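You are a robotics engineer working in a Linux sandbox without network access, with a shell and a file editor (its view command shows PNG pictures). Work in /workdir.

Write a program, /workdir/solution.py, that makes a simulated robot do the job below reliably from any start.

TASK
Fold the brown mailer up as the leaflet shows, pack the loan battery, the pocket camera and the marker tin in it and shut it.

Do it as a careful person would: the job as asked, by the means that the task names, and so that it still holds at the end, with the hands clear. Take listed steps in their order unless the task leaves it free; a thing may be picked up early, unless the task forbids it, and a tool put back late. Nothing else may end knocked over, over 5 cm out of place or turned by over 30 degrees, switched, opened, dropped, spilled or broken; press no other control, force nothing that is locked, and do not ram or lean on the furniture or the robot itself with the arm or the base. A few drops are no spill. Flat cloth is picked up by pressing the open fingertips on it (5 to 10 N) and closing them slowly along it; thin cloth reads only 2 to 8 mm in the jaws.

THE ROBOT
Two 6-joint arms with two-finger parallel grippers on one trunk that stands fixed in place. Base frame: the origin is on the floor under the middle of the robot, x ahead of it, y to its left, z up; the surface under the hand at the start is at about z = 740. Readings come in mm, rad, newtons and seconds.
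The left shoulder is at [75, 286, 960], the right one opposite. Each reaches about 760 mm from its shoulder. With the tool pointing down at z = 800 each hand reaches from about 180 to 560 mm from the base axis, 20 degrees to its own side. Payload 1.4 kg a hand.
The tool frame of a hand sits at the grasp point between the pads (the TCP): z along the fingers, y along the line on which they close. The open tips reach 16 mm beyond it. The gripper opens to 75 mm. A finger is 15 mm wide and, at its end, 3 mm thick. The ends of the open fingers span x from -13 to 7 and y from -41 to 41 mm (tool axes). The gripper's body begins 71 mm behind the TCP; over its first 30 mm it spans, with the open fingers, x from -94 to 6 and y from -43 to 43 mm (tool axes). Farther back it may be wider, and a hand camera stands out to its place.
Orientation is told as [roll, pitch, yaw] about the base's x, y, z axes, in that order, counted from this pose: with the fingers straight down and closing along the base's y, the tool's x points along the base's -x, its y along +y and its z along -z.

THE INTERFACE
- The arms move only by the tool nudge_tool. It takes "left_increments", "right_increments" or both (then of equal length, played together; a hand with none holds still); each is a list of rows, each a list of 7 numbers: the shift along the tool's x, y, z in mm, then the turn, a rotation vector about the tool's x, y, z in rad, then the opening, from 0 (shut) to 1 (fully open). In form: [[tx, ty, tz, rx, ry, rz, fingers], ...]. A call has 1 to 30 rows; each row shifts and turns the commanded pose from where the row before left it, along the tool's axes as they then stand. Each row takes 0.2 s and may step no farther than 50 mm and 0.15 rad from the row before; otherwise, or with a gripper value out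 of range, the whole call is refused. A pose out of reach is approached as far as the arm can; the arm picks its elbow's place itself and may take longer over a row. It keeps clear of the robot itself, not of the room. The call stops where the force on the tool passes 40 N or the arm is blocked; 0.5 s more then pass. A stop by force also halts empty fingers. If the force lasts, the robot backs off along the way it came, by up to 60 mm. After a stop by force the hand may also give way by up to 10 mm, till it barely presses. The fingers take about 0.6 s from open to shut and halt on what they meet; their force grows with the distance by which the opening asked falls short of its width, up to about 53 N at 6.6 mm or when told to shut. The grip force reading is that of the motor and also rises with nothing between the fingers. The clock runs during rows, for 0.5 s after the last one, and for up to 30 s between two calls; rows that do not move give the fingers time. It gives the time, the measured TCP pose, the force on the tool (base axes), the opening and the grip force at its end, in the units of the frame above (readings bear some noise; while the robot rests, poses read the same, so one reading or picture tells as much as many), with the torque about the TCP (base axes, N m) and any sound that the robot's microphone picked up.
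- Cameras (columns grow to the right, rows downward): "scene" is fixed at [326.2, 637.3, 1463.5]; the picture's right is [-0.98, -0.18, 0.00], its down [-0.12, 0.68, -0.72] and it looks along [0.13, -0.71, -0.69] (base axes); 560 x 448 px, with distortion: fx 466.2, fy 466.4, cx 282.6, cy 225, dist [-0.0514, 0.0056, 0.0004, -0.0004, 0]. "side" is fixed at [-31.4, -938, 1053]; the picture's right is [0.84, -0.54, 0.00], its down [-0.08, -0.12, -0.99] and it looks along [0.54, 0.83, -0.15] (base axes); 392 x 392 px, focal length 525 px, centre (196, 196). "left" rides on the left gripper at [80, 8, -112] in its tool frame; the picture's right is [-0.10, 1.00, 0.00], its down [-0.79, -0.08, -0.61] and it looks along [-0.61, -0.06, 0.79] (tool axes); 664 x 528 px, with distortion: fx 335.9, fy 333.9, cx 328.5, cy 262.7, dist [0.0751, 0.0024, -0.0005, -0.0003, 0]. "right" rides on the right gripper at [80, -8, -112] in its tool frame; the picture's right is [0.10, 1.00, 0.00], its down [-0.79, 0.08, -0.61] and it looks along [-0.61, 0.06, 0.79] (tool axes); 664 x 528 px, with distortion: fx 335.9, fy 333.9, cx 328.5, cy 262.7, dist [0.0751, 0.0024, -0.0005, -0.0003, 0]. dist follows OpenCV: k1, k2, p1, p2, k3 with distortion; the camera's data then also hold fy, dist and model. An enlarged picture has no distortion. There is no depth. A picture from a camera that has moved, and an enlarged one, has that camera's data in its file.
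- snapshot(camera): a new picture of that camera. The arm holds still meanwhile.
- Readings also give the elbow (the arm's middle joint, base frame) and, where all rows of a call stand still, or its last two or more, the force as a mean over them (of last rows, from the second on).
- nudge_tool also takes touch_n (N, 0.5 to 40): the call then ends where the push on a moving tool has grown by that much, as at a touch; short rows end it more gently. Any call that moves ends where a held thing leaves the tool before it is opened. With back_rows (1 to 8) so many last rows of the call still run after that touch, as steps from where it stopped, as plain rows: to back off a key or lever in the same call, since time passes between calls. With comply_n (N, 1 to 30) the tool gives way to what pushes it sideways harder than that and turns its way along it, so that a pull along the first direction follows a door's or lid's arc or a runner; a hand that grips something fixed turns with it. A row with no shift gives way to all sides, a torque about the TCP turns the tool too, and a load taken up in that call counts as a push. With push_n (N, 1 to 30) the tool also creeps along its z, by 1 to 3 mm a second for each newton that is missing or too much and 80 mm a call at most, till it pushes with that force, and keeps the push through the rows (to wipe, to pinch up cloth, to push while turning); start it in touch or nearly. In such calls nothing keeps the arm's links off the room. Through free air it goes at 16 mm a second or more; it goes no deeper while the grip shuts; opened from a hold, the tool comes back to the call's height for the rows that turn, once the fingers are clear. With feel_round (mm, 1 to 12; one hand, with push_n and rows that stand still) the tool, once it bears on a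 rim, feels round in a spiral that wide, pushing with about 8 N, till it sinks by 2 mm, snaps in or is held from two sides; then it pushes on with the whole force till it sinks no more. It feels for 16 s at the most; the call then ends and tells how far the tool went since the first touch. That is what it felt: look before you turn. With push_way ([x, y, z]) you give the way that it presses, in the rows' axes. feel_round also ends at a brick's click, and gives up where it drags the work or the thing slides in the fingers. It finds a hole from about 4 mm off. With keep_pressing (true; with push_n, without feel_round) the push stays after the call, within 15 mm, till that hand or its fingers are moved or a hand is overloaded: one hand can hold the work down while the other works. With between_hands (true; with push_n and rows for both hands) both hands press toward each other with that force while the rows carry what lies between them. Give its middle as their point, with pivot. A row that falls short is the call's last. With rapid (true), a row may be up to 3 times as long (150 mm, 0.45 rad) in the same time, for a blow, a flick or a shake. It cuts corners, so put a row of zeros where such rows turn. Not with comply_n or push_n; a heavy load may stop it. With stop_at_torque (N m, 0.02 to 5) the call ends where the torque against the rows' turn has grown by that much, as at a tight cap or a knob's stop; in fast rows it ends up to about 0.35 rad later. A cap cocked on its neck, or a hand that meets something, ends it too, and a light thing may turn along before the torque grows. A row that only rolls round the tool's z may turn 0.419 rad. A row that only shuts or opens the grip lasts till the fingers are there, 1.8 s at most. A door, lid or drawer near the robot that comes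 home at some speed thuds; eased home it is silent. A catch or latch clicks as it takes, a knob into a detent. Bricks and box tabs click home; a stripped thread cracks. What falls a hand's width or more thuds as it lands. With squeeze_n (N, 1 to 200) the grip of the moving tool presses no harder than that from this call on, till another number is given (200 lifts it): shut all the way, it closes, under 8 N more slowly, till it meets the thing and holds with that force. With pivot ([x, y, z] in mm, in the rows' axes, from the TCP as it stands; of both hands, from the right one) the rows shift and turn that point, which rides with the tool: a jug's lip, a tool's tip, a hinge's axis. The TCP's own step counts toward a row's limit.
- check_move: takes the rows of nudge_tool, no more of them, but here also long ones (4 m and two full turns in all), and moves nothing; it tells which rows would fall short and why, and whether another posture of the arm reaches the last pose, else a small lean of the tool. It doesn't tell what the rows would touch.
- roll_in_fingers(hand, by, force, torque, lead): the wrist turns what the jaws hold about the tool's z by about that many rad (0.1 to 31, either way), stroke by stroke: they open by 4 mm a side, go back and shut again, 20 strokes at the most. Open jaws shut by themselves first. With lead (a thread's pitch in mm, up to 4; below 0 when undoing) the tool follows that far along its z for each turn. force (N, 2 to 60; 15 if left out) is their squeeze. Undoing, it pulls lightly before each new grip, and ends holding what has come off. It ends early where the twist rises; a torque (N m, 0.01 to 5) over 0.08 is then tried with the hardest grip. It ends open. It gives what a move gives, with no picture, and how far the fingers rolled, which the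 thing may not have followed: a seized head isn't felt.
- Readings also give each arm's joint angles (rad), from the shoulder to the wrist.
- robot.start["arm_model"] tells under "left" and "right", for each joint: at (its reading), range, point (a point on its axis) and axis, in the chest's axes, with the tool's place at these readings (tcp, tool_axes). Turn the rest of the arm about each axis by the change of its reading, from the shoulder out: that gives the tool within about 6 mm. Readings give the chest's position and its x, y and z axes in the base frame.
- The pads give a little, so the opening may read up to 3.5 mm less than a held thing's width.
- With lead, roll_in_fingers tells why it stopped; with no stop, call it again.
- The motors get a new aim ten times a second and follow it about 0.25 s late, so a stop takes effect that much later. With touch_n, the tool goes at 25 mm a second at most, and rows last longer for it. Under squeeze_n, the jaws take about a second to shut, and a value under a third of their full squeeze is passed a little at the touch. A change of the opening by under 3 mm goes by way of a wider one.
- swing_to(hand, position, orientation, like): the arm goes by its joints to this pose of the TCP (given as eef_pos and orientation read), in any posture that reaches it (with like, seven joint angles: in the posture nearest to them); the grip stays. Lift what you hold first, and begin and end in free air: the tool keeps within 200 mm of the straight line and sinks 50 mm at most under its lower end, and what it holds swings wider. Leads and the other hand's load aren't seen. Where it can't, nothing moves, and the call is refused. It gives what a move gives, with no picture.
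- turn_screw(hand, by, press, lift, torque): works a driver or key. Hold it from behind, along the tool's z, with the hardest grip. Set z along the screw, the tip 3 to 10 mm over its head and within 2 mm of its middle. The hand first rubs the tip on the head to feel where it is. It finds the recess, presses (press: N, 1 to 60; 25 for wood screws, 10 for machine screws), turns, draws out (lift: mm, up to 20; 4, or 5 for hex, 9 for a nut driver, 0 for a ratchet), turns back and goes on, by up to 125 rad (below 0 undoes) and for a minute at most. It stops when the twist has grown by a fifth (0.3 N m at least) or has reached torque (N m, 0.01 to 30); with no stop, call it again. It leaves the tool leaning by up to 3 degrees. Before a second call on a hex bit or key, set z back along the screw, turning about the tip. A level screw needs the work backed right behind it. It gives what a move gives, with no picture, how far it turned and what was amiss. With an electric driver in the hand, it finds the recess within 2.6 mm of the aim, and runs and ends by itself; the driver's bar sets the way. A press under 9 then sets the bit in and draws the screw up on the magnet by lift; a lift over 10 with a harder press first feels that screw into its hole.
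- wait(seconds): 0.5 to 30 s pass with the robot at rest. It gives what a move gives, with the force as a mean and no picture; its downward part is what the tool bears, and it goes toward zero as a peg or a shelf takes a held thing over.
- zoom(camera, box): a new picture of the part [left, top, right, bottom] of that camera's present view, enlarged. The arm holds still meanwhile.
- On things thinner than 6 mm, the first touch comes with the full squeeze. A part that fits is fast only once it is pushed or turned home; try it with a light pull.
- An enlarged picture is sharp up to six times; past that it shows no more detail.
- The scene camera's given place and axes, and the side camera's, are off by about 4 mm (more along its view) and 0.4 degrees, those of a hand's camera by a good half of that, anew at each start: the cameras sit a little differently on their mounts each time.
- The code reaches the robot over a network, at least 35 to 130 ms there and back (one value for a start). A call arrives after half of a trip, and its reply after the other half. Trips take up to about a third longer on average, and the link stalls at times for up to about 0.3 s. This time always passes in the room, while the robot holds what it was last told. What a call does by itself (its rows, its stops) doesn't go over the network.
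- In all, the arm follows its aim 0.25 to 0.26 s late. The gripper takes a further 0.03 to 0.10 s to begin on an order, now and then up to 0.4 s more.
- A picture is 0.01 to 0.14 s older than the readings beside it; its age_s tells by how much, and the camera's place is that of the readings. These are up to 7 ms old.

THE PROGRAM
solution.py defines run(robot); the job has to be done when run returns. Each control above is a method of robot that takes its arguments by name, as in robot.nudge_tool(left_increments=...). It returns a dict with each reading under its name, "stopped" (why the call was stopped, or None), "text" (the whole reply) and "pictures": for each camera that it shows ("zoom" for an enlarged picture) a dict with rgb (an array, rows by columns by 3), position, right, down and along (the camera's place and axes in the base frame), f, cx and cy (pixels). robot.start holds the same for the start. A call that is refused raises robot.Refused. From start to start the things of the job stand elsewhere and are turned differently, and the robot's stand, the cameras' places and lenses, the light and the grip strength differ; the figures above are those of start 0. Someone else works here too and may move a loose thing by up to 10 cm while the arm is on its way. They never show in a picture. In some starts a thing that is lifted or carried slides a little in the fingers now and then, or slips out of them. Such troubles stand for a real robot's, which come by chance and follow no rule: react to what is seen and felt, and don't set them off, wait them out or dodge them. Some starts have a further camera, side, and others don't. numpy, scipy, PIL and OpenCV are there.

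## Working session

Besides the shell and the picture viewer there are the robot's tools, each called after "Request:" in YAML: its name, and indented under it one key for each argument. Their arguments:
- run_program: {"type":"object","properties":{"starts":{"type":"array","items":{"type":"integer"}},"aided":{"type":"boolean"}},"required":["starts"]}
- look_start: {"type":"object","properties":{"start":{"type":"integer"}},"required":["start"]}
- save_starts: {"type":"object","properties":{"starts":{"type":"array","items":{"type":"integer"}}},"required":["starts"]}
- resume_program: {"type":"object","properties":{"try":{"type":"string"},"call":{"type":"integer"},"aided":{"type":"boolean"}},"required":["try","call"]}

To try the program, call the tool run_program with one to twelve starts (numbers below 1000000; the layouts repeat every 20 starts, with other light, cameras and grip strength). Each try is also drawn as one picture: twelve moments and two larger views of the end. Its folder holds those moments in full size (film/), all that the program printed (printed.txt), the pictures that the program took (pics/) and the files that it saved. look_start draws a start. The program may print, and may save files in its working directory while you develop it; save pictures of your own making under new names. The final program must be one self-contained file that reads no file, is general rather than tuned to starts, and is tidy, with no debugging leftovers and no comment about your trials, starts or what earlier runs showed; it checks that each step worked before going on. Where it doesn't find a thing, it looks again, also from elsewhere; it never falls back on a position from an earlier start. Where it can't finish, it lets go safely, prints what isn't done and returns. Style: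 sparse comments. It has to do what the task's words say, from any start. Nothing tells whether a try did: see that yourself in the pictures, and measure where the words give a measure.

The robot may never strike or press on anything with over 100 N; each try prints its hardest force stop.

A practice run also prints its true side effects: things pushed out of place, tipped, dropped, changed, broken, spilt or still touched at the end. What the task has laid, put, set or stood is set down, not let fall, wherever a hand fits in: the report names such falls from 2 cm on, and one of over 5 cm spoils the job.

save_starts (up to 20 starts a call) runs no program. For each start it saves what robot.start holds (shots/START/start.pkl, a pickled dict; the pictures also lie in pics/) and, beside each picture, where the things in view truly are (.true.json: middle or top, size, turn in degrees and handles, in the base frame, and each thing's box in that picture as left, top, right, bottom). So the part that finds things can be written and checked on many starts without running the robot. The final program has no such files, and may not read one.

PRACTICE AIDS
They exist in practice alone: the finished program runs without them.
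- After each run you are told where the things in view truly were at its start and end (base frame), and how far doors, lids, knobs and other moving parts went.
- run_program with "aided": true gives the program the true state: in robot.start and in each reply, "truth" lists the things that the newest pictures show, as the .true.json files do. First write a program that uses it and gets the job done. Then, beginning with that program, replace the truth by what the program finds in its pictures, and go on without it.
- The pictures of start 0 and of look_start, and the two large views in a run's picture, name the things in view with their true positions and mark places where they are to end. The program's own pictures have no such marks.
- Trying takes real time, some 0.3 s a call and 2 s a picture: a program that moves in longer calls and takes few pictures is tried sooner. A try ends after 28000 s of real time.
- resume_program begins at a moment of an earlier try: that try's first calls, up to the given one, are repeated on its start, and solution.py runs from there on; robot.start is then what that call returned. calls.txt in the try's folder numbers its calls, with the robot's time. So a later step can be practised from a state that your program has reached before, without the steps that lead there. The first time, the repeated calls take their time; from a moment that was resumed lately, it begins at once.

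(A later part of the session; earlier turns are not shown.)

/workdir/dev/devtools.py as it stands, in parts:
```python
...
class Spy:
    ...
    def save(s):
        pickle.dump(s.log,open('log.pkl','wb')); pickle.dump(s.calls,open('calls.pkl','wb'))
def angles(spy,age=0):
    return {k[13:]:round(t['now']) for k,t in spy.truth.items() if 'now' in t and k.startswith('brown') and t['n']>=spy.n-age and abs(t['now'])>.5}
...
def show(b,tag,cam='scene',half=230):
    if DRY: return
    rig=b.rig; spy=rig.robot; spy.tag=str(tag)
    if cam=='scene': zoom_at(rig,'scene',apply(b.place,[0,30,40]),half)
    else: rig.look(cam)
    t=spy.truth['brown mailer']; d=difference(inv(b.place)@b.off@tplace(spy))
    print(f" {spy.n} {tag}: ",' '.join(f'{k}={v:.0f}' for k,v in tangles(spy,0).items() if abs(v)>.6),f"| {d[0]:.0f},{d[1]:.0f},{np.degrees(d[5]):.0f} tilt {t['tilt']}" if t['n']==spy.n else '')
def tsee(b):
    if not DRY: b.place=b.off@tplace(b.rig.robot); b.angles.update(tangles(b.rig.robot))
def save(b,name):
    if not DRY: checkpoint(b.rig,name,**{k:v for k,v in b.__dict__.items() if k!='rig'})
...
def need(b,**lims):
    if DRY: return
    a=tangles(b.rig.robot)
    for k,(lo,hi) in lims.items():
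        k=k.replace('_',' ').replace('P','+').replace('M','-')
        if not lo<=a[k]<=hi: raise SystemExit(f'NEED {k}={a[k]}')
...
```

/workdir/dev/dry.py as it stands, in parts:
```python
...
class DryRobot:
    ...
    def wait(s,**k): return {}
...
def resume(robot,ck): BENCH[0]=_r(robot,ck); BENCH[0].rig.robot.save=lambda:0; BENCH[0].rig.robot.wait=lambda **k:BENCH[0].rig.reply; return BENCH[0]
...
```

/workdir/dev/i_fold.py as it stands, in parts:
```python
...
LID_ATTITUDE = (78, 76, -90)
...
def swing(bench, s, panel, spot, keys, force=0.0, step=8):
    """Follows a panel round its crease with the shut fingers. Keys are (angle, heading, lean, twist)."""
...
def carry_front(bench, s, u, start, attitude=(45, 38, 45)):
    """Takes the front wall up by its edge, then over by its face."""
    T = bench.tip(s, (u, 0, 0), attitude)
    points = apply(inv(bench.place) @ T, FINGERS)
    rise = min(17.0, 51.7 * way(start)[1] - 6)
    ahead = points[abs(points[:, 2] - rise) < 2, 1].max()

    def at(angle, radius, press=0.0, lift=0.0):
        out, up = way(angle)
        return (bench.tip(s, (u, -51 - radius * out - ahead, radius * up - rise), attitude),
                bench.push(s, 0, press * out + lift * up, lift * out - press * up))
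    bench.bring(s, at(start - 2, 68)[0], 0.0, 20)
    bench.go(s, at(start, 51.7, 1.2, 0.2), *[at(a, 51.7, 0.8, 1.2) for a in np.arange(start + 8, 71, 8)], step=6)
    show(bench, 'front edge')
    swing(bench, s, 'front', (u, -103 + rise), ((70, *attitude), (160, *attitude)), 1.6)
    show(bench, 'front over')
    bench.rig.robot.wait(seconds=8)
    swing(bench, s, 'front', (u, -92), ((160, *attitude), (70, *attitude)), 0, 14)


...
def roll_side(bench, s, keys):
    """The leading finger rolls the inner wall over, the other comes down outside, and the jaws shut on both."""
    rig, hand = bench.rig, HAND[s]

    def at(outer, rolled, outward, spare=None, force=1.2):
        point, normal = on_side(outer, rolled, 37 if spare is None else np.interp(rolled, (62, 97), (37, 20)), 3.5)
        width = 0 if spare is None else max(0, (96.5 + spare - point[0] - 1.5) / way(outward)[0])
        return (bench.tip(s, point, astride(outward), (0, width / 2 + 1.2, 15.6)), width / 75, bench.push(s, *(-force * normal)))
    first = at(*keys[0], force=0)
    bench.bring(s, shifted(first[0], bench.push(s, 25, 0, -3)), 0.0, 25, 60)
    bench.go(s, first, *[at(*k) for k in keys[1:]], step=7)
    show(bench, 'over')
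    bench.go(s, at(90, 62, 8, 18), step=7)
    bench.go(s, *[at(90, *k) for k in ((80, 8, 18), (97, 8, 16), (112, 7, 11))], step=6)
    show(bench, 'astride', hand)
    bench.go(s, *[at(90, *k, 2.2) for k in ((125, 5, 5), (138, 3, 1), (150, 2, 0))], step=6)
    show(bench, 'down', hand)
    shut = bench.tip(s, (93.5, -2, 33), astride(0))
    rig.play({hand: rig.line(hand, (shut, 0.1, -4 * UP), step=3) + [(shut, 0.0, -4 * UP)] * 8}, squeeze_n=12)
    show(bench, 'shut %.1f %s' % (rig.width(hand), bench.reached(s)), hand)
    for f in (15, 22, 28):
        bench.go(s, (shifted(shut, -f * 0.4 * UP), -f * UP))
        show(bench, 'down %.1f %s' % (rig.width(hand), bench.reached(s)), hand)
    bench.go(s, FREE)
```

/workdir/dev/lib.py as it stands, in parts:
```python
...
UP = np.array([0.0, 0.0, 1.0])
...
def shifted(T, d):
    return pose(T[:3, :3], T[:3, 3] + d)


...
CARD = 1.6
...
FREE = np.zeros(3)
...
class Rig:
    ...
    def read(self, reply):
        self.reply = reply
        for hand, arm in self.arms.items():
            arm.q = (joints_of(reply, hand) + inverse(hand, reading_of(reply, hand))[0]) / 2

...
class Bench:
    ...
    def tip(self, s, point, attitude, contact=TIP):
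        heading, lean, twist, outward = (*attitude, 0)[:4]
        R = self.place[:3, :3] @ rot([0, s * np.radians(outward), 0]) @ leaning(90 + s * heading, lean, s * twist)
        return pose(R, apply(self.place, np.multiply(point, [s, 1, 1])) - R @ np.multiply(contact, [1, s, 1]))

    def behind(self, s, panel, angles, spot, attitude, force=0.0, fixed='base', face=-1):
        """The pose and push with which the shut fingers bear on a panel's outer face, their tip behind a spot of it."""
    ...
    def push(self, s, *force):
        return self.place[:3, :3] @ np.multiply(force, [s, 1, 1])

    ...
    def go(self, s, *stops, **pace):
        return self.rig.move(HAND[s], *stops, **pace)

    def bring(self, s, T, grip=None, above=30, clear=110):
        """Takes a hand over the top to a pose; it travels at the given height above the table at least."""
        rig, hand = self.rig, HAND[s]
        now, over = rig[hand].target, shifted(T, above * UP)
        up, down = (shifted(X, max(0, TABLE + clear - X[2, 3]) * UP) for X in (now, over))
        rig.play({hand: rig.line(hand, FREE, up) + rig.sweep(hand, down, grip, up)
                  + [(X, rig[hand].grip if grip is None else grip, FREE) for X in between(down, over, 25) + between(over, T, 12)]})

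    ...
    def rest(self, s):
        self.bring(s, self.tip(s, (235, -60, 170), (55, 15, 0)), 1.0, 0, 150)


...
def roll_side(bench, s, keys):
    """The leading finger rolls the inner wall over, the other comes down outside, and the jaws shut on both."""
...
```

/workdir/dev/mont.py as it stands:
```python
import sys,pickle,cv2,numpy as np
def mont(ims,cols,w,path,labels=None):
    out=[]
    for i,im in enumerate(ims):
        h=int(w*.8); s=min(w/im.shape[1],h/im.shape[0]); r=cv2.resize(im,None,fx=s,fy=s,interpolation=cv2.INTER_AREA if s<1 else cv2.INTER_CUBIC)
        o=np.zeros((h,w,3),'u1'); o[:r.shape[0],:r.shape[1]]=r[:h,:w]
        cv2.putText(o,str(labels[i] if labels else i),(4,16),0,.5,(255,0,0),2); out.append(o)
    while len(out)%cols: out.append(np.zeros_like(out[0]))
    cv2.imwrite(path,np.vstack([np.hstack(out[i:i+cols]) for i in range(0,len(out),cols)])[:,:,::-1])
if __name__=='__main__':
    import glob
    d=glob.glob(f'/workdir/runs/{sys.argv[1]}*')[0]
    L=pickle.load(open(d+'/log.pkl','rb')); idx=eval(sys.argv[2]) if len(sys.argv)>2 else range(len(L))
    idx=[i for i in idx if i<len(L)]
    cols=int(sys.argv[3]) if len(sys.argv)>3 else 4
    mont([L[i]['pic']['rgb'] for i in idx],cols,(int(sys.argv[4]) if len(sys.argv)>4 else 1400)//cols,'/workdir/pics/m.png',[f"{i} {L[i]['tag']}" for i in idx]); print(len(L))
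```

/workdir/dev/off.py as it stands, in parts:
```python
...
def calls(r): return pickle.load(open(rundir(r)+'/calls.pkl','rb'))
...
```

View /workdir/pics/m.png

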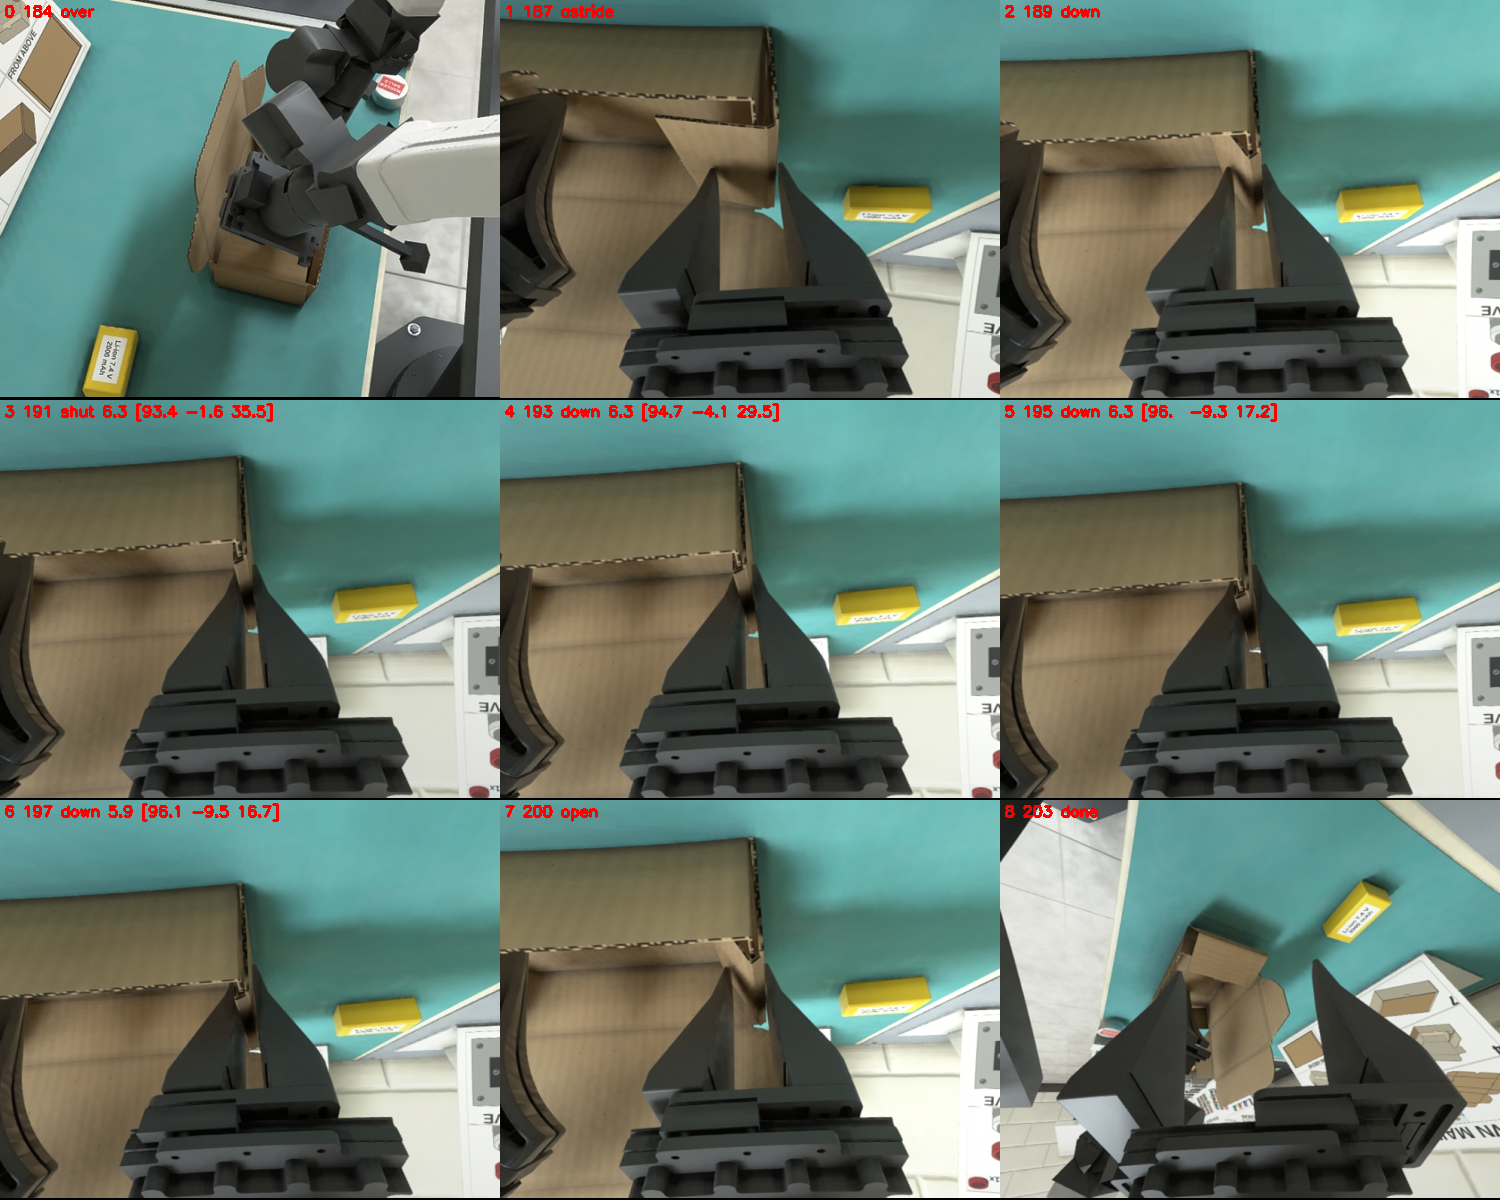

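View /workdir/pics/leaf.png

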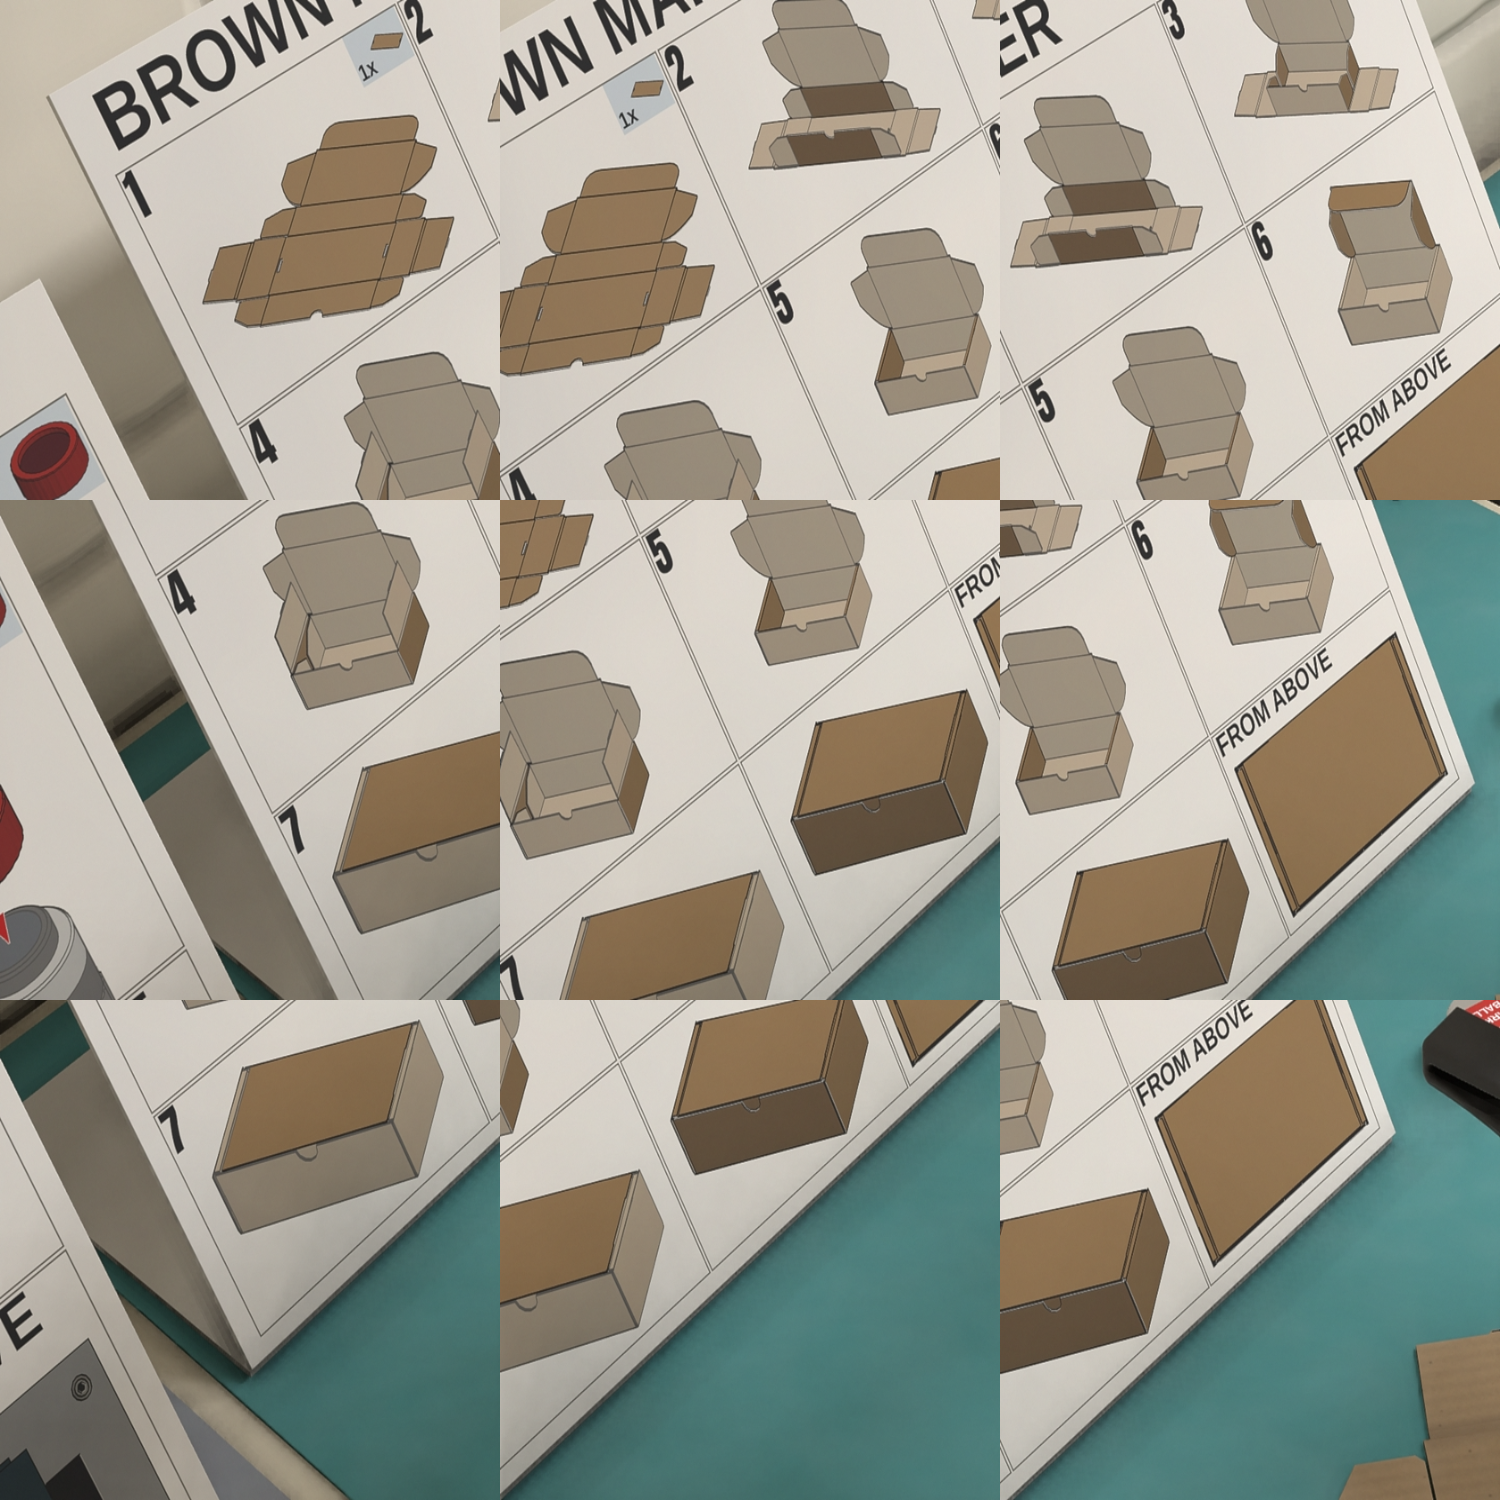

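```bash
cd /workdir; cat runs/031*/printed.txt | cut -c1-220; cat dev/off.py dev/build.py
```

```text
 98 held front:  front=12 back=4 front ear+=1 outer+=-2 wing+=10 front ear-=1 outer-=1 | -4,12,2 tilt 18
 101 front 82:  front=77 back=7 lid=3 front ear+=1 outer+=-1 wing+=17 front ear-=1 | -3,-38,3 tilt 79
 104 front down:  front=26 front ear+=1 top+=-1 wing+=16 front ear-=1 | -4,-2,3 tilt 26
 106 front free:  front=33 front ear+=1 top+=-1 wing+=18 front ear-=1 outer-=1 | -5,-2,1 tilt 14
 109 held base:  front=34 back=22 lid=6 front ear+=1 wing+=38 | -4,2,3 tilt 0
CK held 109 t 207.3
 116 held flap:  back=27 lid=2 wing+=21 front ear-=1 outer-=1 top-=20 inner-=1 | -8,-11,-4 tilt 1
 118 back over:  lid=17 front ear+=1 back ear+=-5 wing+=19 front ear-=1 back ear-=-7 top-=20 inner-=1 | 0,-4,-2 tilt 0
 123 back rel:  front=34 back=87 lid=4 wing+=19 front ear-=1 back ear-=-1 top-=20 inner-=1 | 0,-4,-2 tilt 0
CK back 123 t 247.6
 126 front edge:  front=63 back=87 lid=4 front ear+=1 front ear-=1 back ear-=-1 top-=20 inner-=1 | 0,0,0 tilt 0
 128 front over:  front=142 back=87 lid=4 front ear+=-3 front ear-=-5 back ear-=-1 top-=20 inner-=1 | 0,0,0 tilt 0
 132 front rel:  front=85 back=87 lid=4 front ear+=-1 wing+=19 front ear-=-1 back ear-=-1 top-=20 inner-=1 | 0,0,0 tilt 0
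CK walls 132 t 273.1
 136 front ear over:  front=77 front ear+=147 back ear+=-1 top+=1 front ear-=-1 back ear-=-1 top-=20 inner-=1 | -0,1,0 tilt 0
 140 front ear done:  front ear+=87 back ear+=-1 top+=1 front ear-=-1 back ear-=-1 top-=20 inner-=1 | -0,1,0 tilt 0
 144 back ear over:  back=82 front ear+=87 back ear+=135 top+=1 wing+=19 front ear-=-1 back ear-=-1 top-=20 inner-=1 | -0,1,0 tilt 0
 148 back ear done:  front ear+=87 back ear+=80 top+=1 wing+=19 front ear-=-1 back ear-=-1 top-=20 inner-=1 | -0,1,0 tilt 0
CK ears 148 t 315.4
import sys; sys.path.insert(0,'/workdir/dev')
exec(open('/workdir/dev/lib.py').read()); exec(open('/workdir/dev/devtools.py').read())
import glob
from mont import mont
class Fake:
    start={}; Refused=Exception
def rundir(r): return sorted(glob.glob(f'/workdir/runs/{r}*'))[0]
def load(r,name): return restore(Fake(),f'{rundir(r)}/ck_{name}.pkl')
def logs(r): return pickle.load(open(rundir(r)+'/log.pkl','rb'))
def calls(r): return pickle.load(open(rundir(r)+'/calls.pkl','rb'))
exec(open('/workdir/dev/geo.py').read())
import sys,glob
parts=sorted(glob.glob('/workdir/dev/[a-k]_*.py'))
src=''.join(open(p).read() for p in parts)
open('/workdir/dev/lib.py','w').write(src)
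if len(sys.argv)>1:
    if sys.argv[1]=='final': open('/workdir/solution.py','w').write(src)
    else: open('/workdir/solution.py','w').write(src+'\n'+open('/workdir/dev/devtools.py').read()+'\n'+open('/workdir/dev/'+sys.argv[1]).read())
```

```bash
cd /workdir/dev; python3 - <<'E'
s=open('i_fold.py').read()
s=s.replace("""    swing(bench, s, 'front', (u, -103 + rise), ((70, *attitude), (160, *attitude)), 1.6)
    show(bench, 'front over')
    bench.rig.robot.wait(seconds=8)
""","""    swing(bench, s, 'front', (u, -103 + rise), ((70, *attitude), (140, *attitude)), 1.6)
    swing(bench, s, 'front', (u, -103 + rise), ((140, *attitude), (168, *attitude)), 5)
    show(bench, 'front over')
    bench.rig.robot.wait(seconds=15)
    show(bench, 'front over')
""")
s=s.replace("for f in (15, 22, 28):","for f in (10, 16):")
open('i_fold.py','w').write(s)
E
cat > x8.py <<'E'
def run(robot):
    b=resume(robot,'031:back'); rig=b.rig; spy=rig.robot
    def lid(angles,f): b.go(1,*[b.behind(1,'lid',{'back':a},(55,np.interp(a,(60,110),(158,136))),LID_ATTITUDE,f) for a in angles],step=12)
    try:
        T=b.behind(1,'lid',{'back':70},(55,150),LID_ATTITUDE,0)[0]
        b.bring(1,shifted(T,b.push(1,120,0,0)),0.,0); b.go(1,T)
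        lid(range(75,141,5),.9); lid(range(145,170,4),2.2); show(b,'back over'); show(b,'back over','left'); spy.wait(seconds=15)
        lid(range(155,70,-10),0); b.angles['back']=95
        b.go(1,shifted(rig['right'].target,b.push(1,120,0,0))); b.rest(1); show(b,'back rel'); tsee(b); save(b,'back')
        carry_front(b,1,-55,b.angles['front']); b.angles['front']=90; b.rest(1); show(b,'front rel'); tsee(b); need(b,front=(75,125)); save(b,'walls')
    finally: spy.save()
E
python3 build.py x8.py; python3 dry.py x8.py 6
```

```text
2 lid 14 r:wing+=-1(finger@8) r:lid=-1(finger@6)
3 lid 7 r:wing+=0(finger@0) r:table=2(body@6) r:front ear+=6(finger@6) r:outer+=4(body@6) r:top+=4(body@6) r:inner+=-0(body@6)
4 lid 18 r:wing+=-1(finger@12) r:lid=-1(finger@14)
13 calls 39.0 s
```

Request:
resume_program:
  try: "031_start7"
  call: 123
  aided: true

```text
start 7: the program ran to its end; ended at 318 s after 22 calls; force stops 0; side effects: kit box left side is still touched; picture: runs/039_start7/film.png
truly, at the start (base frame, mm): brown mailer middle [395.0, -2.0, 741.0], turned -111.0 degrees; loan battery middle [515.0, 233.0, 753.0], turned 94.0 degrees; brown mailer inside top [398.0, -3.0, 742.0], turned -111.0 degrees; pocket camera middle [550.0, -244.0, 754.0], turned 24.0 degrees; marker tin middle [474.0, -214.0, 752.0], turned -76.0 degrees; marker block middle [359.0, -495.0, 752.0], turned 82.0 degrees; brown mailer front wall middle [323.0, 26.0, 741.0], turned to 0.0 degrees (shut 90.0, open 0.0); brown mailer left front ear middle [366.0, 133.0, 741.0], turned to -0.0 degrees (shut 90.0, open 0.0); marker block middle [359.0, -595.0, 752.0], turned 6.0 degrees; brown mailer right front ear middle [283.0, -82.0, 741.0], turned to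 -0.0 degrees (shut 90.0, open 0.0); marker block middle [414.0, -395.0, 752.0], turned 96.0 degrees; brown mailer left outer wall middle [439.0, 112.0, 741.0], turned to -0.0 degrees (shut 90.0, open 0.0); brown mailer left wall top middle [449.0, 138.0, 741.0], turned to -0.0 degrees (shut 90.0, open 0.0); brown mailer left inner wall middle [459.0, 164.0, 741.0], turned to 0.0 degrees (shut 90.0, open 0.0); marker block middle [359.0, -695.0, 752.0], turned -6.0 degrees; brown mailer right outer wall middle [350.0, -115.0, 741.0], turned to -0.0 degrees (shut 90.0, open 0.0)
truly, at the end (base frame, mm): brown mailer middle [377.0, 19.0, 741.0], turned -92.0 degrees; loan battery middle [515.0, 233.0, 753.0], turned 94.0 degrees; brown mailer inside top [381.0, 18.0, 742.0], turned -92.0 degrees; pocket camera middle [270.0, -287.0, 754.0], turned 81.0 degrees; marker tin middle [271.0, -206.0, 752.0], turned -16.0 degrees; brown mailer left outer wall middle [381.0, 140.0, 741.0], turned to -0.1 degrees (shut 90.0, open 0.0); brown mailer left wall top middle [382.0, 169.0, 742.0], turned to 19.9 degrees (shut 90.0, open 0.0); brown mailer left inner wall middle [383.0, 194.0, 752.0], turned to 0.8 degrees (shut 90.0, open 0.0); brown mailer left front ear middle [326.0, 135.0, 765.0], turned to -11.5 degrees (shut 90.0, open 0.0); brown mailer left back ear middle [434.0, 132.0, 765.0], turned to -1.2 degrees (shut 90.0, open 0.0); brown mailer left lid wing middle [420.0, 124.0, 842.0], turned to 0.0 degrees (shut 90.0, open 0.0); brown mailer front wall middle [327.0, 20.0, 767.0], turned to 90.4 degrees (shut 90.0, open 0.0); brown mailer back wall middle [430.0, 17.0, 767.0], turned to 86.8 degrees (shut 90.0, open 0.0); brown mailer lid middle [417.0, 17.0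, 841.0], turned to 19.9 degrees (shut 90.0, open 0.0); brown mailer right lid wing middle [408.0, -88.0, 840.0], turned to 18.3 degrees (shut 90.0, open 0.0); brown mailer right front ear middle [319.0, -95.0, 765.0], turned to -11.5 degrees (shut 90.0, open 0.0)
truly, parts that move: brown mailer front wall turns from 90 (shut) to 0 (open) degrees: 0 at the start, 0 to 151.4 on the way, 90.4 at the end; brown mailer left front ear turns from 90 (shut) to 0 (open) degrees: -0 at the start, -25.5 to 1.4 on the way, -11.5 at the end; brown mailer right front ear turns from 90 (shut) to 0 (open) degrees: -0 at the start, -25.5 to 1 on the way, -11.5 at the end; brown mailer left outer wall turns from 90 (shut) to 0 (open) degrees: -0 at the start, -0.1 to 1.1 on the way, -0.1 at the end; brown mailer left wall top turns from 90 (shut) to 0 (open) degrees: -0 at the start, -0 to 20.8 on the way, 19.9 at the end; brown mailer left inner wall turns from 90 (shut) to 0 (open) degrees: 0 at the start, 0 to 1.4 on the way, 0.8 at the end; brown mailer right outer wall turns from 90 (shut) to 0 (open) degrees: -0 at the start, -2.2 to 0.4 on the way, 0.1 at the end; brown mailer right lid wing turns from 90 (shut) to 0 (open) degrees: 2.6 at the start, 2.6 to 38.7 on the way, 18.3 at the end
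 128 back over:  lid=38 back ear+=-8 wing+=18 front ear-=1 back ear-=-10 top-=20 inner-=1 | 0,0,0 tilt 0
 129 back over:  lid=38 back ear+=-8 wing+=18 front ear-=1 back ear-=-10 top-=20 inner-=1 | 0,0,0 tilt 0
 134 back rel:  front=33 back=90 lid=21 wing+=18 front ear-=1 back ear-=-1 top-=20 inner-=1 | 0,0,0 tilt 0
CK back 134 t 284.7
 137 front edge:  front=64 back=90 lid=21 front ear-=1 back ear-=-1 top-=20 inner-=1 | 0,0,0 tilt 0
 140 front over:  front=147 back=90 lid=21 front ear+=-9 front ear-=-11 back ear-=-1 top-=20 inner-=1 | 0,0,0 tilt 0
 142 front over:  front=151 back=90 lid=21 front ear+=-26 front ear-=-26 back ear-=-1 top-=20 inner-=1 | -1,-0,0 tilt 0
 145 front rel:  front=90 back=87 lid=20 front ear+=-12 wing+=18 front ear-=-12 back ear-=-1 top-=20 inner-=1 | -1,-0,0 tilt 0
CK walls 145 t 318.2
```

```bash
cd /workdir/dev; cat > x8.py <<'E'
def run(robot):
    b=resume(robot,'032:raised'); rig=b.rig; spy=rig.robot
    try:
        att=(45,38,45)
        T=b.behind(-1,'front',{'front':65},(55,-92),att)[0]
        b.bring(-1,T,0.,40,90)
        b.go(-1,*[b.behind(-1,'front',{'front':a},(55,-92),att,f) for a,f in((80,.5),(88,1.5),(95,3))],step=4); show(b,'front pushed'); spy.wait(seconds=3)
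        b.go(-1,(T,FREE),shifted(T,60*UP)); show(b,'front rel')
        T=b.behind(-1,'lid',{'back':68},(55,125),LID_ATTITUDE)[0]
        b.bring(-1,shifted(T,b.push(-1,120,0,0)),0.,0,90); b.go(-1,T)
        b.go(-1,*[b.behind(-1,'lid',{'back':a},(55,125),LID_ATTITUDE,f) for a,f in((80,.3),(88,1),(95,2))],step=4); show(b,'back pushed'); spy.wait(seconds=3)
        b.go(-1,(T,FREE),shifted(T,b.push(-1,120,0,0))); show(b,'back rel'); save(b,'square')
        roll_side(b,-1,((35,15,55),(50,25,48),(65,32,42),(80,40,35),(90,50,25),(90,60,10)))
        b.go(-1,.25); show(b,'open','left'); b.go(-1,shifted(rig['left'].target,60*UP)); b.rest(-1); show(b,'done','left'); save(b,'left')
    finally: spy.save()
E
python3 build.py x8.py; python3 dry.py x8.py 6
```

```text
3 bring 21 l:lid=1(finger@10) l:tuck=1(finger@10) l:inner-=-1(finger@12) l:wing-=-1(finger@14)
4  5 l:inner-=4(cam@4)
5  12 l:inner-=-1(finger@8) l:wing-=-1(finger@11) l:lid=-0(finger@6)
6  7 l:lid=1(finger@0) l:wing-=-1(finger@0)
8 roll_side 26 l:inner-=3(finger@14)
9 roll_side 4 l:inner-=4(finger@3)
10 roll_side 6 l:inner-=-1(finger@4)
11 roll_side 3 l:inner-=1(finger@0)
13 roll_side 2 l:inner-=5(body@1)
14 roll_side 2 l:inner-=4(body@1)
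15 roll_side 4 l:inner-=4(body@0)
16  1 l:inner-=1(finger@0)
19 calls 43.6 s
```

Request:
resume_program:
  try: "032_start7"
  call: 181
  aided: true

```text
start 7: the program ran to its end; ended at 444 s after 33 calls; force stops 1, the hardest at 40 N; side effects: none; picture: runs/040_start7/film.png
truly, at the start (base frame, mm): brown mailer middle [395.0, -2.0, 741.0], turned -111.0 degrees; loan battery middle [515.0, 233.0, 753.0], turned 94.0 degrees; brown mailer inside top [398.0, -3.0, 742.0], turned -111.0 degrees; pocket camera middle [550.0, -244.0, 754.0], turned 24.0 degrees; marker tin middle [474.0, -214.0, 752.0], turned -76.0 degrees; marker block middle [359.0, -495.0, 752.0], turned 82.0 degrees; brown mailer front wall middle [323.0, 26.0, 741.0], turned to 0.0 degrees (shut 90.0, open 0.0); brown mailer left front ear middle [366.0, 133.0, 741.0], turned to -0.0 degrees (shut 90.0, open 0.0); marker block middle [359.0, -595.0, 752.0], turned 6.0 degrees; brown mailer right front ear middle [283.0, -82.0, 741.0], turned to -0.0 degrees (shut 90.0, open 0.0); marker block middle [414.0, -395.0, 752.0], turned 96.0 degrees; brown mailer left outer wall middle [439.0, 112.0, 741.0], turned to -0.0 degrees (shut 90.0, open 0.0); brown mailer left wall top middle [449.0, 138.0, 741.0], turned to -0.0 degrees (shut 90.0, open 0.0); brown mailer left inner wall middle [459.0, 164.0, 741.0], turned to 0.0 degrees (shut 90.0, open 0.0); marker block middle [359.0, -695.0, 752.0], turned -6.0 degrees; brown mailer right outer wall middle [350.0, -115.0, 741.0], turned to -0.0 degrees (shut 90.0, open 0.0)
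truly, at the end (base frame, mm): brown mailer middle [375.0, -16.0, 741.0], turned -86.0 degrees; loan battery middle [515.0, 233.0, 753.0], turned 94.0 degrees; brown mailer inside top [379.0, -16.0, 742.0], turned -86.0 degrees; pocket camera middle [270.0, -287.0, 754.0], turned 81.0 degrees; marker tin middle [271.0, -206.0, 752.0], turned -16.0 degrees; brown mailer front wall middle [322.0, -20.0, 767.0], turned to 84.8 degrees (shut 90.0, open 0.0); brown mailer back wall middle [429.0, -12.0, 767.0], turned to 84.4 degrees (shut 90.0, open 0.0); brown mailer right front ear middle [351.0, -113.0, 767.0], turned to 87.2 degrees (shut 90.0, open 0.0); brown mailer right back ear middle [415.0, -111.0, 767.0], turned to 79.6 degrees (shut 90.0, open 0.0); brown mailer lid middle [433.0, -12.0, 843.0], turned to 3.6 degrees (shut 90.0, open 0.0); brown mailer right outer wall middle [385.0, -138.0, 741.0], turned to 0.6 degrees (shut 90.0, open 0.0); brown mailer left front ear middle [337.0, 77.0, 767.0], turned to 84.3 degrees (shut 90.0, open 0.0); brown mailer left back ear middle [399.0, 82.0, 767.0], turned to 84.0 degrees (shut 90.0, open 0.0); brown mailer left outer wall middle [366.0, 105.0, 747.0], turned to 13.5 degrees (shut 90.0, open 0.0); brown mailer right wall top middle [387.0, -166.0, 742.0], turned to 1.1 degrees (shut 90.0, open 0.0); brown mailer right lid wing middle [435.0, -117.0, 844.0], turned to 19.1 degrees (shut 90.0, open 0.0)
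truly, parts that move: brown mailer front wall turns from 90 (shut) to 0 (open) degrees: 0 at the start, 0 to 92 on the way, 84.8 at the end; brown mailer left front ear turns from 90 (shut) to 0 (open) degrees: -0 at the start, -0 to 88.2 on the way, 84.3 at the end; brown mailer right front ear turns from 90 (shut) to 0 (open) degrees: -0 at the start, -0 to 87.3 on the way, 87.2 at the end; brown mailer left outer wall turns from 90 (shut) to 0 (open) degrees: -0 at the start, -0.1 to 39.1 on the way, 13.5 at the end; brown mailer left wall top turns from 90 (shut) to 0 (open) degrees: -0 at the start, -0 to 23.8 on the way, 14.5 at the end; brown mailer left inner wall turns from 90 (shut) to 0 (open) degrees: 0 at the start, 0 to 0.9 on the way, 0.4 at the end; brown mailer right outer wall turns from 90 (shut) to 0 (open) degrees: -0 at the start, -0 to 0.8 on the way, 0.6 at the end; brown mailer right back ear turns from 90 (shut) to 0 (open) degrees: 79.6 at the start, 79.6 to 79.6 on the way, 79.6 at the end
 184 front pushed:  front=92 back=80 front ear+=87 back ear+=80 top+=1 front ear-=88 back ear-=84 outer-=38 top-=20 inner-=1 | -0,1,-1 tilt 0
 187 front rel:  front=85 back=80 lid=4 front ear+=87 back ear+=80 top+=1 wing+=19 front ear-=84 inner-=1 | -0,1,-1 tilt 0
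stopped: stopped in row 12 (right hand): the force on the tool passed its limit at 40 N (the readings are from after the stop); the commanded pose is now the measured one
 191 back pushed:  front=85 back=88 lid=4 front ear+=87 back ear+=80 outer+=1 top+=1 back ear-=84 outer-=36 top-=21 wing-=1 | 1,-5,3 tilt 0
 194 back rel:  front=85 back=87 lid=4 front ear+=87 back ear+=80 outer+=1 top+=1 wing+=19 top-=19 wing-=1 | 1,-5,3 tilt 0
CK square 194 t 419.4
 197 over:  front=85 back=87 lid=4 front ear+=87 back ear+=80 front ear-=84 back ear-=84 outer-=39 top-=20 wing-=1 | 42,-2,4 tilt 0
 200 astride:  front=85 back=87 lid=4 front ear+=87 back ear+=80 front ear-=84 back ear-=84 outer-=24 top-=18 wing-=1 | 42,-2,4 tilt 0
 202 down:  front=85 back=86 lid=4 front ear+=87 back ear+=80 front ear-=84 back ear-=84 outer-=20 top-=18 wing-=1 | 42,-2,4 tilt 0
 204 shut 0.1 [101.7 -13.8  24.7]:  front=85 back=86 lid=4 front ear+=87 back ear+=80 front ear-=84 back ear-=84 outer-=19 top-=18 wing-=1 | 42,-2,5 tilt 0
 206 down 0.1 [112.3 -34.5   8.3]:  front=85 back=85 lid=4 front ear+=87 back ear+=80 outer+=1 front ear-=84 back ear-=84 outer-=2 top-=18 | 32,-6,9 tilt 0
 208 down 0.1 [116.4 -40.    3.6]:  front=85 back=85 lid=4 front ear+=87 back ear+=80 outer+=1 front ear-=84 back ear-=84 top-=6 | 30,-8,9 tilt 0
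 211 open:  front=85 back=84 lid=4 front ear+=87 back ear+=80 front ear-=84 back ear-=84 outer-=14 top-=14 wing-=1 | 36,-2,5 tilt 0
 214 done:  front=85 back=84 lid=4 front ear+=87 back ear+=80 top+=1 wing+=19 front ear-=84 back ear-=84 outer-=14 | 36,-2,5 tilt 0
CK left 214 t 444.3
```

```bash
cd /workdir/dev; python3 - <<'E'
exec(open('off.py').read())
for n,k,a,r in calls('040'):
    if k=='nudge_tool' and n<195: print(n,{x:len(y) for x,y in a.items() if 'incr' in x},r['right_contact_force'],r['right_eef_pos'],r['left_contact_force'],r['stopped'])
E
python3 mont.py 040 "range(4)" 4 1600
```

```text
182 {'left_increments': 20} [-1.3, -0.3, 15.0] [371.6, -46.0, 748.0] [-0.9, 0.1, 1.4] None
183 {'left_increments': 8} [-1.8, -1.2, 15.9] [371.9, -46.0, 747.9] [-2.1, 0.3, 0.0] None
186 {'left_increments': 4} [-1.1, -0.8, 15.1] [372.0, -45.9, 747.9] [0.3, 0.3, -0.1] None
188 {'left_increments': 21} [-1.4, -1.8, 15.1] [372.0, -45.9, 747.9] [-0.6, 0.0, 0.9] None
189 {'left_increments': 5} [-0.7, -0.4, 16.2] [373.4, -47.0, 747.9] [-2.2, 3.9, 2.0] None
190 {'left_increments': 12} [-0.7, 0.0, -0.3] [373.3, -41.9, 752.2] [-0.6, -0.1, 0.4] stopped in row 12 (right hand): the force on the tool passed its limit at 40 N (the readings are from after the stop); the commanded pose is now the measured one
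193 {'left_increments': 7} [0.4, 0.5, -0.3] [372.3, -42.9, 751.5] [-1.5, -1.1, 0.9] None
12
```

View /workdir/pics/m.png

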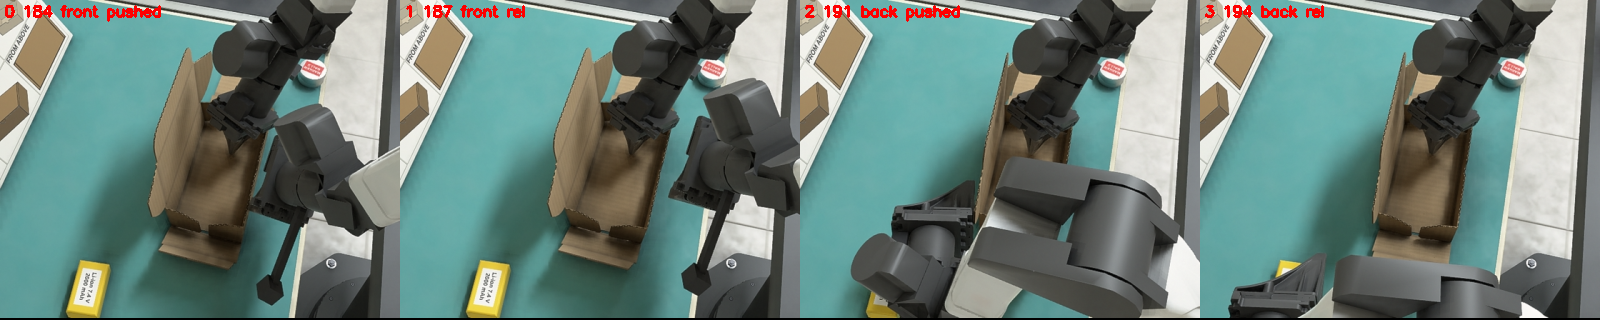

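```bash
cd /workdir/dev; cat > x8.py <<'E'
def run(robot):
    b=resume(robot,'040:square'); rig=b.rig; spy=rig.robot
    try:
        tsee(b)
        b.go(1,b.tip(1,(42,-6,CARD+1),(60,35,5),(4,0,15.6)),-14*UP); show(b,'held'); tsee(b); save(b,'square')
        roll_side(b,-1,((35,15,55),(50,25,48),(65,32,42),(80,40,35),(90,50,25),(90,60,10)))
        b.go(-1,.25); show(b,'open','left'); b.go(-1,shifted(rig['left'].target,60*UP)); b.rest(-1); show(b,'done','left'); save(b,'left')
    finally: spy.save()
E
python3 build.py x8.py
```

```text
(no output)
```

Request:
resume_program:
  try: "040_start7"
  call: 194
  aided: true

```text
start 7: the program ran to its end; ended at 445 s after 22 calls; force stops 1, the hardest at 40 N; side effects: none; picture: runs/041_start7/film.png
truly, at the start (base frame, mm): brown mailer middle [395.0, -2.0, 741.0], turned -111.0 degrees; loan battery middle [515.0, 233.0, 753.0], turned 94.0 degrees; brown mailer inside top [398.0, -3.0, 742.0], turned -111.0 degrees; pocket camera middle [550.0, -244.0, 754.0], turned 24.0 degrees; marker tin middle [474.0, -214.0, 752.0], turned -76.0 degrees; marker block middle [359.0, -495.0, 752.0], turned 82.0 degrees; brown mailer front wall middle [323.0, 26.0, 741.0], turned to 0.0 degrees (shut 90.0, open 0.0); brown mailer left front ear middle [366.0, 133.0, 741.0], turned to -0.0 degrees (shut 90.0, open 0.0); marker block middle [359.0, -595.0, 752.0], turned 6.0 degrees; brown mailer right front ear middle [283.0, -82.0, 741.0], turned to -0.0 degrees (shut 90.0, open 0.0); marker block middle [414.0, -395.0, 752.0], turned 96.0 degrees; brown mailer left outer wall middle [439.0, 112.0, 741.0], turned to -0.0 degrees (shut 90.0, open 0.0); brown mailer left wall top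 middle [449.0, 138.0, 741.0], turned to -0.0 degrees (shut 90.0, open 0.0); brown mailer left inner wall middle [459.0, 164.0, 741.0], turned to 0.0 degrees (shut 90.0, open 0.0); marker block middle [359.0, -695.0, 752.0], turned -6.0 degrees; brown mailer right outer wall middle [350.0, -115.0, 741.0], turned to -0.0 degrees (shut 90.0, open 0.0)
truly, at the end (base frame, mm): brown mailer middle [384.0, -76.0, 741.0], turned -82.0 degrees; loan battery middle [515.0, 233.0, 753.0], turned 94.0 degrees; pocket camera middle [270.0, -287.0, 754.0], turned 81.0 degrees; marker tin middle [271.0, -206.0, 752.0], turned -16.0 degrees; brown mailer left front ear middle [339.0, 14.0, 767.0], turned to 84.2 degrees (shut 90.0, open 0.0); brown mailer front wall middle [331.0, -84.0, 767.0], turned to 84.6 degrees (shut 90.0, open 0.0); brown mailer left back ear middle [401.0, 23.0, 767.0], turned to 83.9 degrees (shut 90.0, open 0.0); brown mailer left outer wall middle [367.0, 39.0, 758.0], turned to 39.1 degrees (shut 90.0, open 0.0); brown mailer back wall middle [437.0, -68.0, 767.0], turned to 84.7 degrees (shut 90.0, open 0.0); brown mailer left wall top middle [364.0, 60.0, 776.0], turned to 20.9 degrees (shut 90.0, open 0.0); brown mailer left inner wall middle [362.0, 73.0, 800.0], turned to 1.4 degrees (shut 90.0, open 0.0); brown mailer lid middle [441.0, -68.0, 843.0], turned to 3.6 degrees (shut 90.0, open 0.0); brown mailer left lid wing middle [425.0, 38.0, 844.0], turned to 1.2 degrees (shut 90.0, open 0.0); brown mailer right back ear middle [430.0, -168.0, 767.0], turned to 79.4 degrees (shut 90.0, open 0.0); brown mailer right outer wall middle [402.0, -197.0, 741.0], turned to 0.0 degrees (shut 90.0, open 0.0); brown mailer tuck flap middle [443.0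, -67.0, 915.0], turned to -0.0 degrees (shut 90.0, open 0.0)
truly, parts that move: brown mailer front wall turns from 90 (shut) to 0 (open) degrees: 0 at the start, 0 to 92 on the way, 84.6 at the end; brown mailer left front ear turns from 90 (shut) to 0 (open) degrees: -0 at the start, -0 to 88.2 on the way, 84.2 at the end; brown mailer right front ear turns from 90 (shut) to 0 (open) degrees: -0 at the start, -0 to 87.3 on the way, 87.1 at the end; brown mailer left outer wall turns from 90 (shut) to 0 (open) degrees: -0 at the start, -0 to 49.8 on the way, 39.1 at the end; brown mailer left wall top turns from 90 (shut) to 0 (open) degrees: -0 at the start, -0 to 23.8 on the way, 20.9 at the end; brown mailer left inner wall turns from 90 (shut) to 0 (open) degrees: 0 at the start, 0 to 2.1 on the way, 1.4 at the end; brown mailer right outer wall turns from 90 (shut) to 0 (open) degrees: -0 at the start, -0 to 0.8 on the way, 0 at the end; brown mailer right back ear turns from 90 (shut) to 0 (open) degrees: 79.6 at the start, 79.4 to 79.6 on the way, 79.4 at the end
 196 held:  front=85 back=87 lid=4 front ear+=87 back ear+=80 outer+=1 top+=1 wing+=19 top-=19 wing-=1 | 0,0,0 tilt 0
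CK square 196 t 420.4
 199 over:  front=85 back=85 lid=4 front ear+=87 back ear+=80 front ear-=84 back ear-=84 outer-=50 top-=23 inner-=2 wing-=1 | 80,7,5 tilt 0
 202 astride:  front=85 back=85 lid=4 front ear+=87 back ear+=79 front ear-=84 back ear-=84 outer-=39 top-=21 inner-=1 wing-=1 | 95,8,6 tilt 0
 204 down:  front=85 back=85 lid=4 front ear+=87 back ear+=79 front ear-=84 back ear-=84 outer-=39 top-=21 inner-=1 wing-=1 | 95,8,6 tilt 0
 206 shut 0.2 [103.1 -13.6  24.6]:  front=85 back=85 lid=4 front ear+=87 back ear+=79 front ear-=84 back ear-=84 outer-=39 top-=21 inner-=1 wing-=1 | 95,8,6 tilt 0
 208 down 0.2 [116.7 -34.3   5.8]:  front=85 back=85 lid=4 front ear+=87 back ear+=79 front ear-=84 back ear-=84 outer-=39 top-=21 inner-=1 wing-=1 | 95,8,6 tilt 0
 210 down 0.2 [119.4 -42.4   1.9]:  front=85 back=85 lid=4 front ear+=87 back ear+=79 front ear-=84 back ear-=84 outer-=39 top-=21 inner-=1 wing-=1 | 95,8,6 tilt 0
 213 open:  front=85 back=85 lid=4 front ear+=87 back ear+=79 front ear-=84 back ear-=84 outer-=39 top-=21 inner-=1 wing-=1 | 95,8,6 tilt 0
 216 done:  front=85 back=85 lid=4 front ear+=87 back ear+=79 front ear-=84 back ear-=84 outer-=39 top-=21 inner-=1 wing-=1 | 95,8,6 tilt 0
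CK left 216 t 445.0
```

```bash
cd /workdir/dev; python3 - <<'E'
exec(open('off.py').read())
for n,k,a,r in calls('041'):
    if k=='nudge_tool' and n<201: print(n,{x:len(y) for x,y in a.items() if 'incr' in x},r['right_contact_force'],r['right_eef_pos'],r['left_contact_force'],r['stopped'])
E
python3 mont.py 041 "range(2)" 2 1400; head -5 ../runs/041*/printed.txt
```

```text
195 {'right_increments': 2} [0.0, 0.1, 0.2] [369.0, -45.9, 749.9] [-0.7, -1.1, 1.0] None
197 {'left_increments': 10} [0.0, 0.4, -0.3] [369.0, -45.8, 750.0] [0.3, 0.4, 0.1] None
198 {'left_increments': 26} [0.6, 0.5, -0.6] [369.0, -45.9, 750.0] [-0.3, 0.4, -0.1] None
200 {'left_increments': 4} [-0.3, -0.4, 0.1] [369.0, -45.9, 750.0] [1.9, -1.3, -0.9] None
9
 196 held:  front=85 back=87 lid=4 front ear+=87 back ear+=80 outer+=1 top+=1 wing+=19 top-=19 wing-=1 | 0,0,0 tilt 0
CK square 196 t 420.4
 199 over:  front=85 back=85 lid=4 front ear+=87 back ear+=80 front ear-=84 back ear-=84 outer-=50 top-=23 inner-=2 wing-=1 | 80,7,5 tilt 0
 202 astride:  front=85 back=85 lid=4 front ear+=87 back ear+=79 front ear-=84 back ear-=84 outer-=39 top-=21 inner-=1 wing-=1 | 95,8,6 tilt 0
 204 down:  front=85 back=85 lid=4 front ear+=87 back ear+=79 front ear-=84 back ear-=84 outer-=39 top-=21 inner-=1 wing-=1 | 95,8,6 tilt 0
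```

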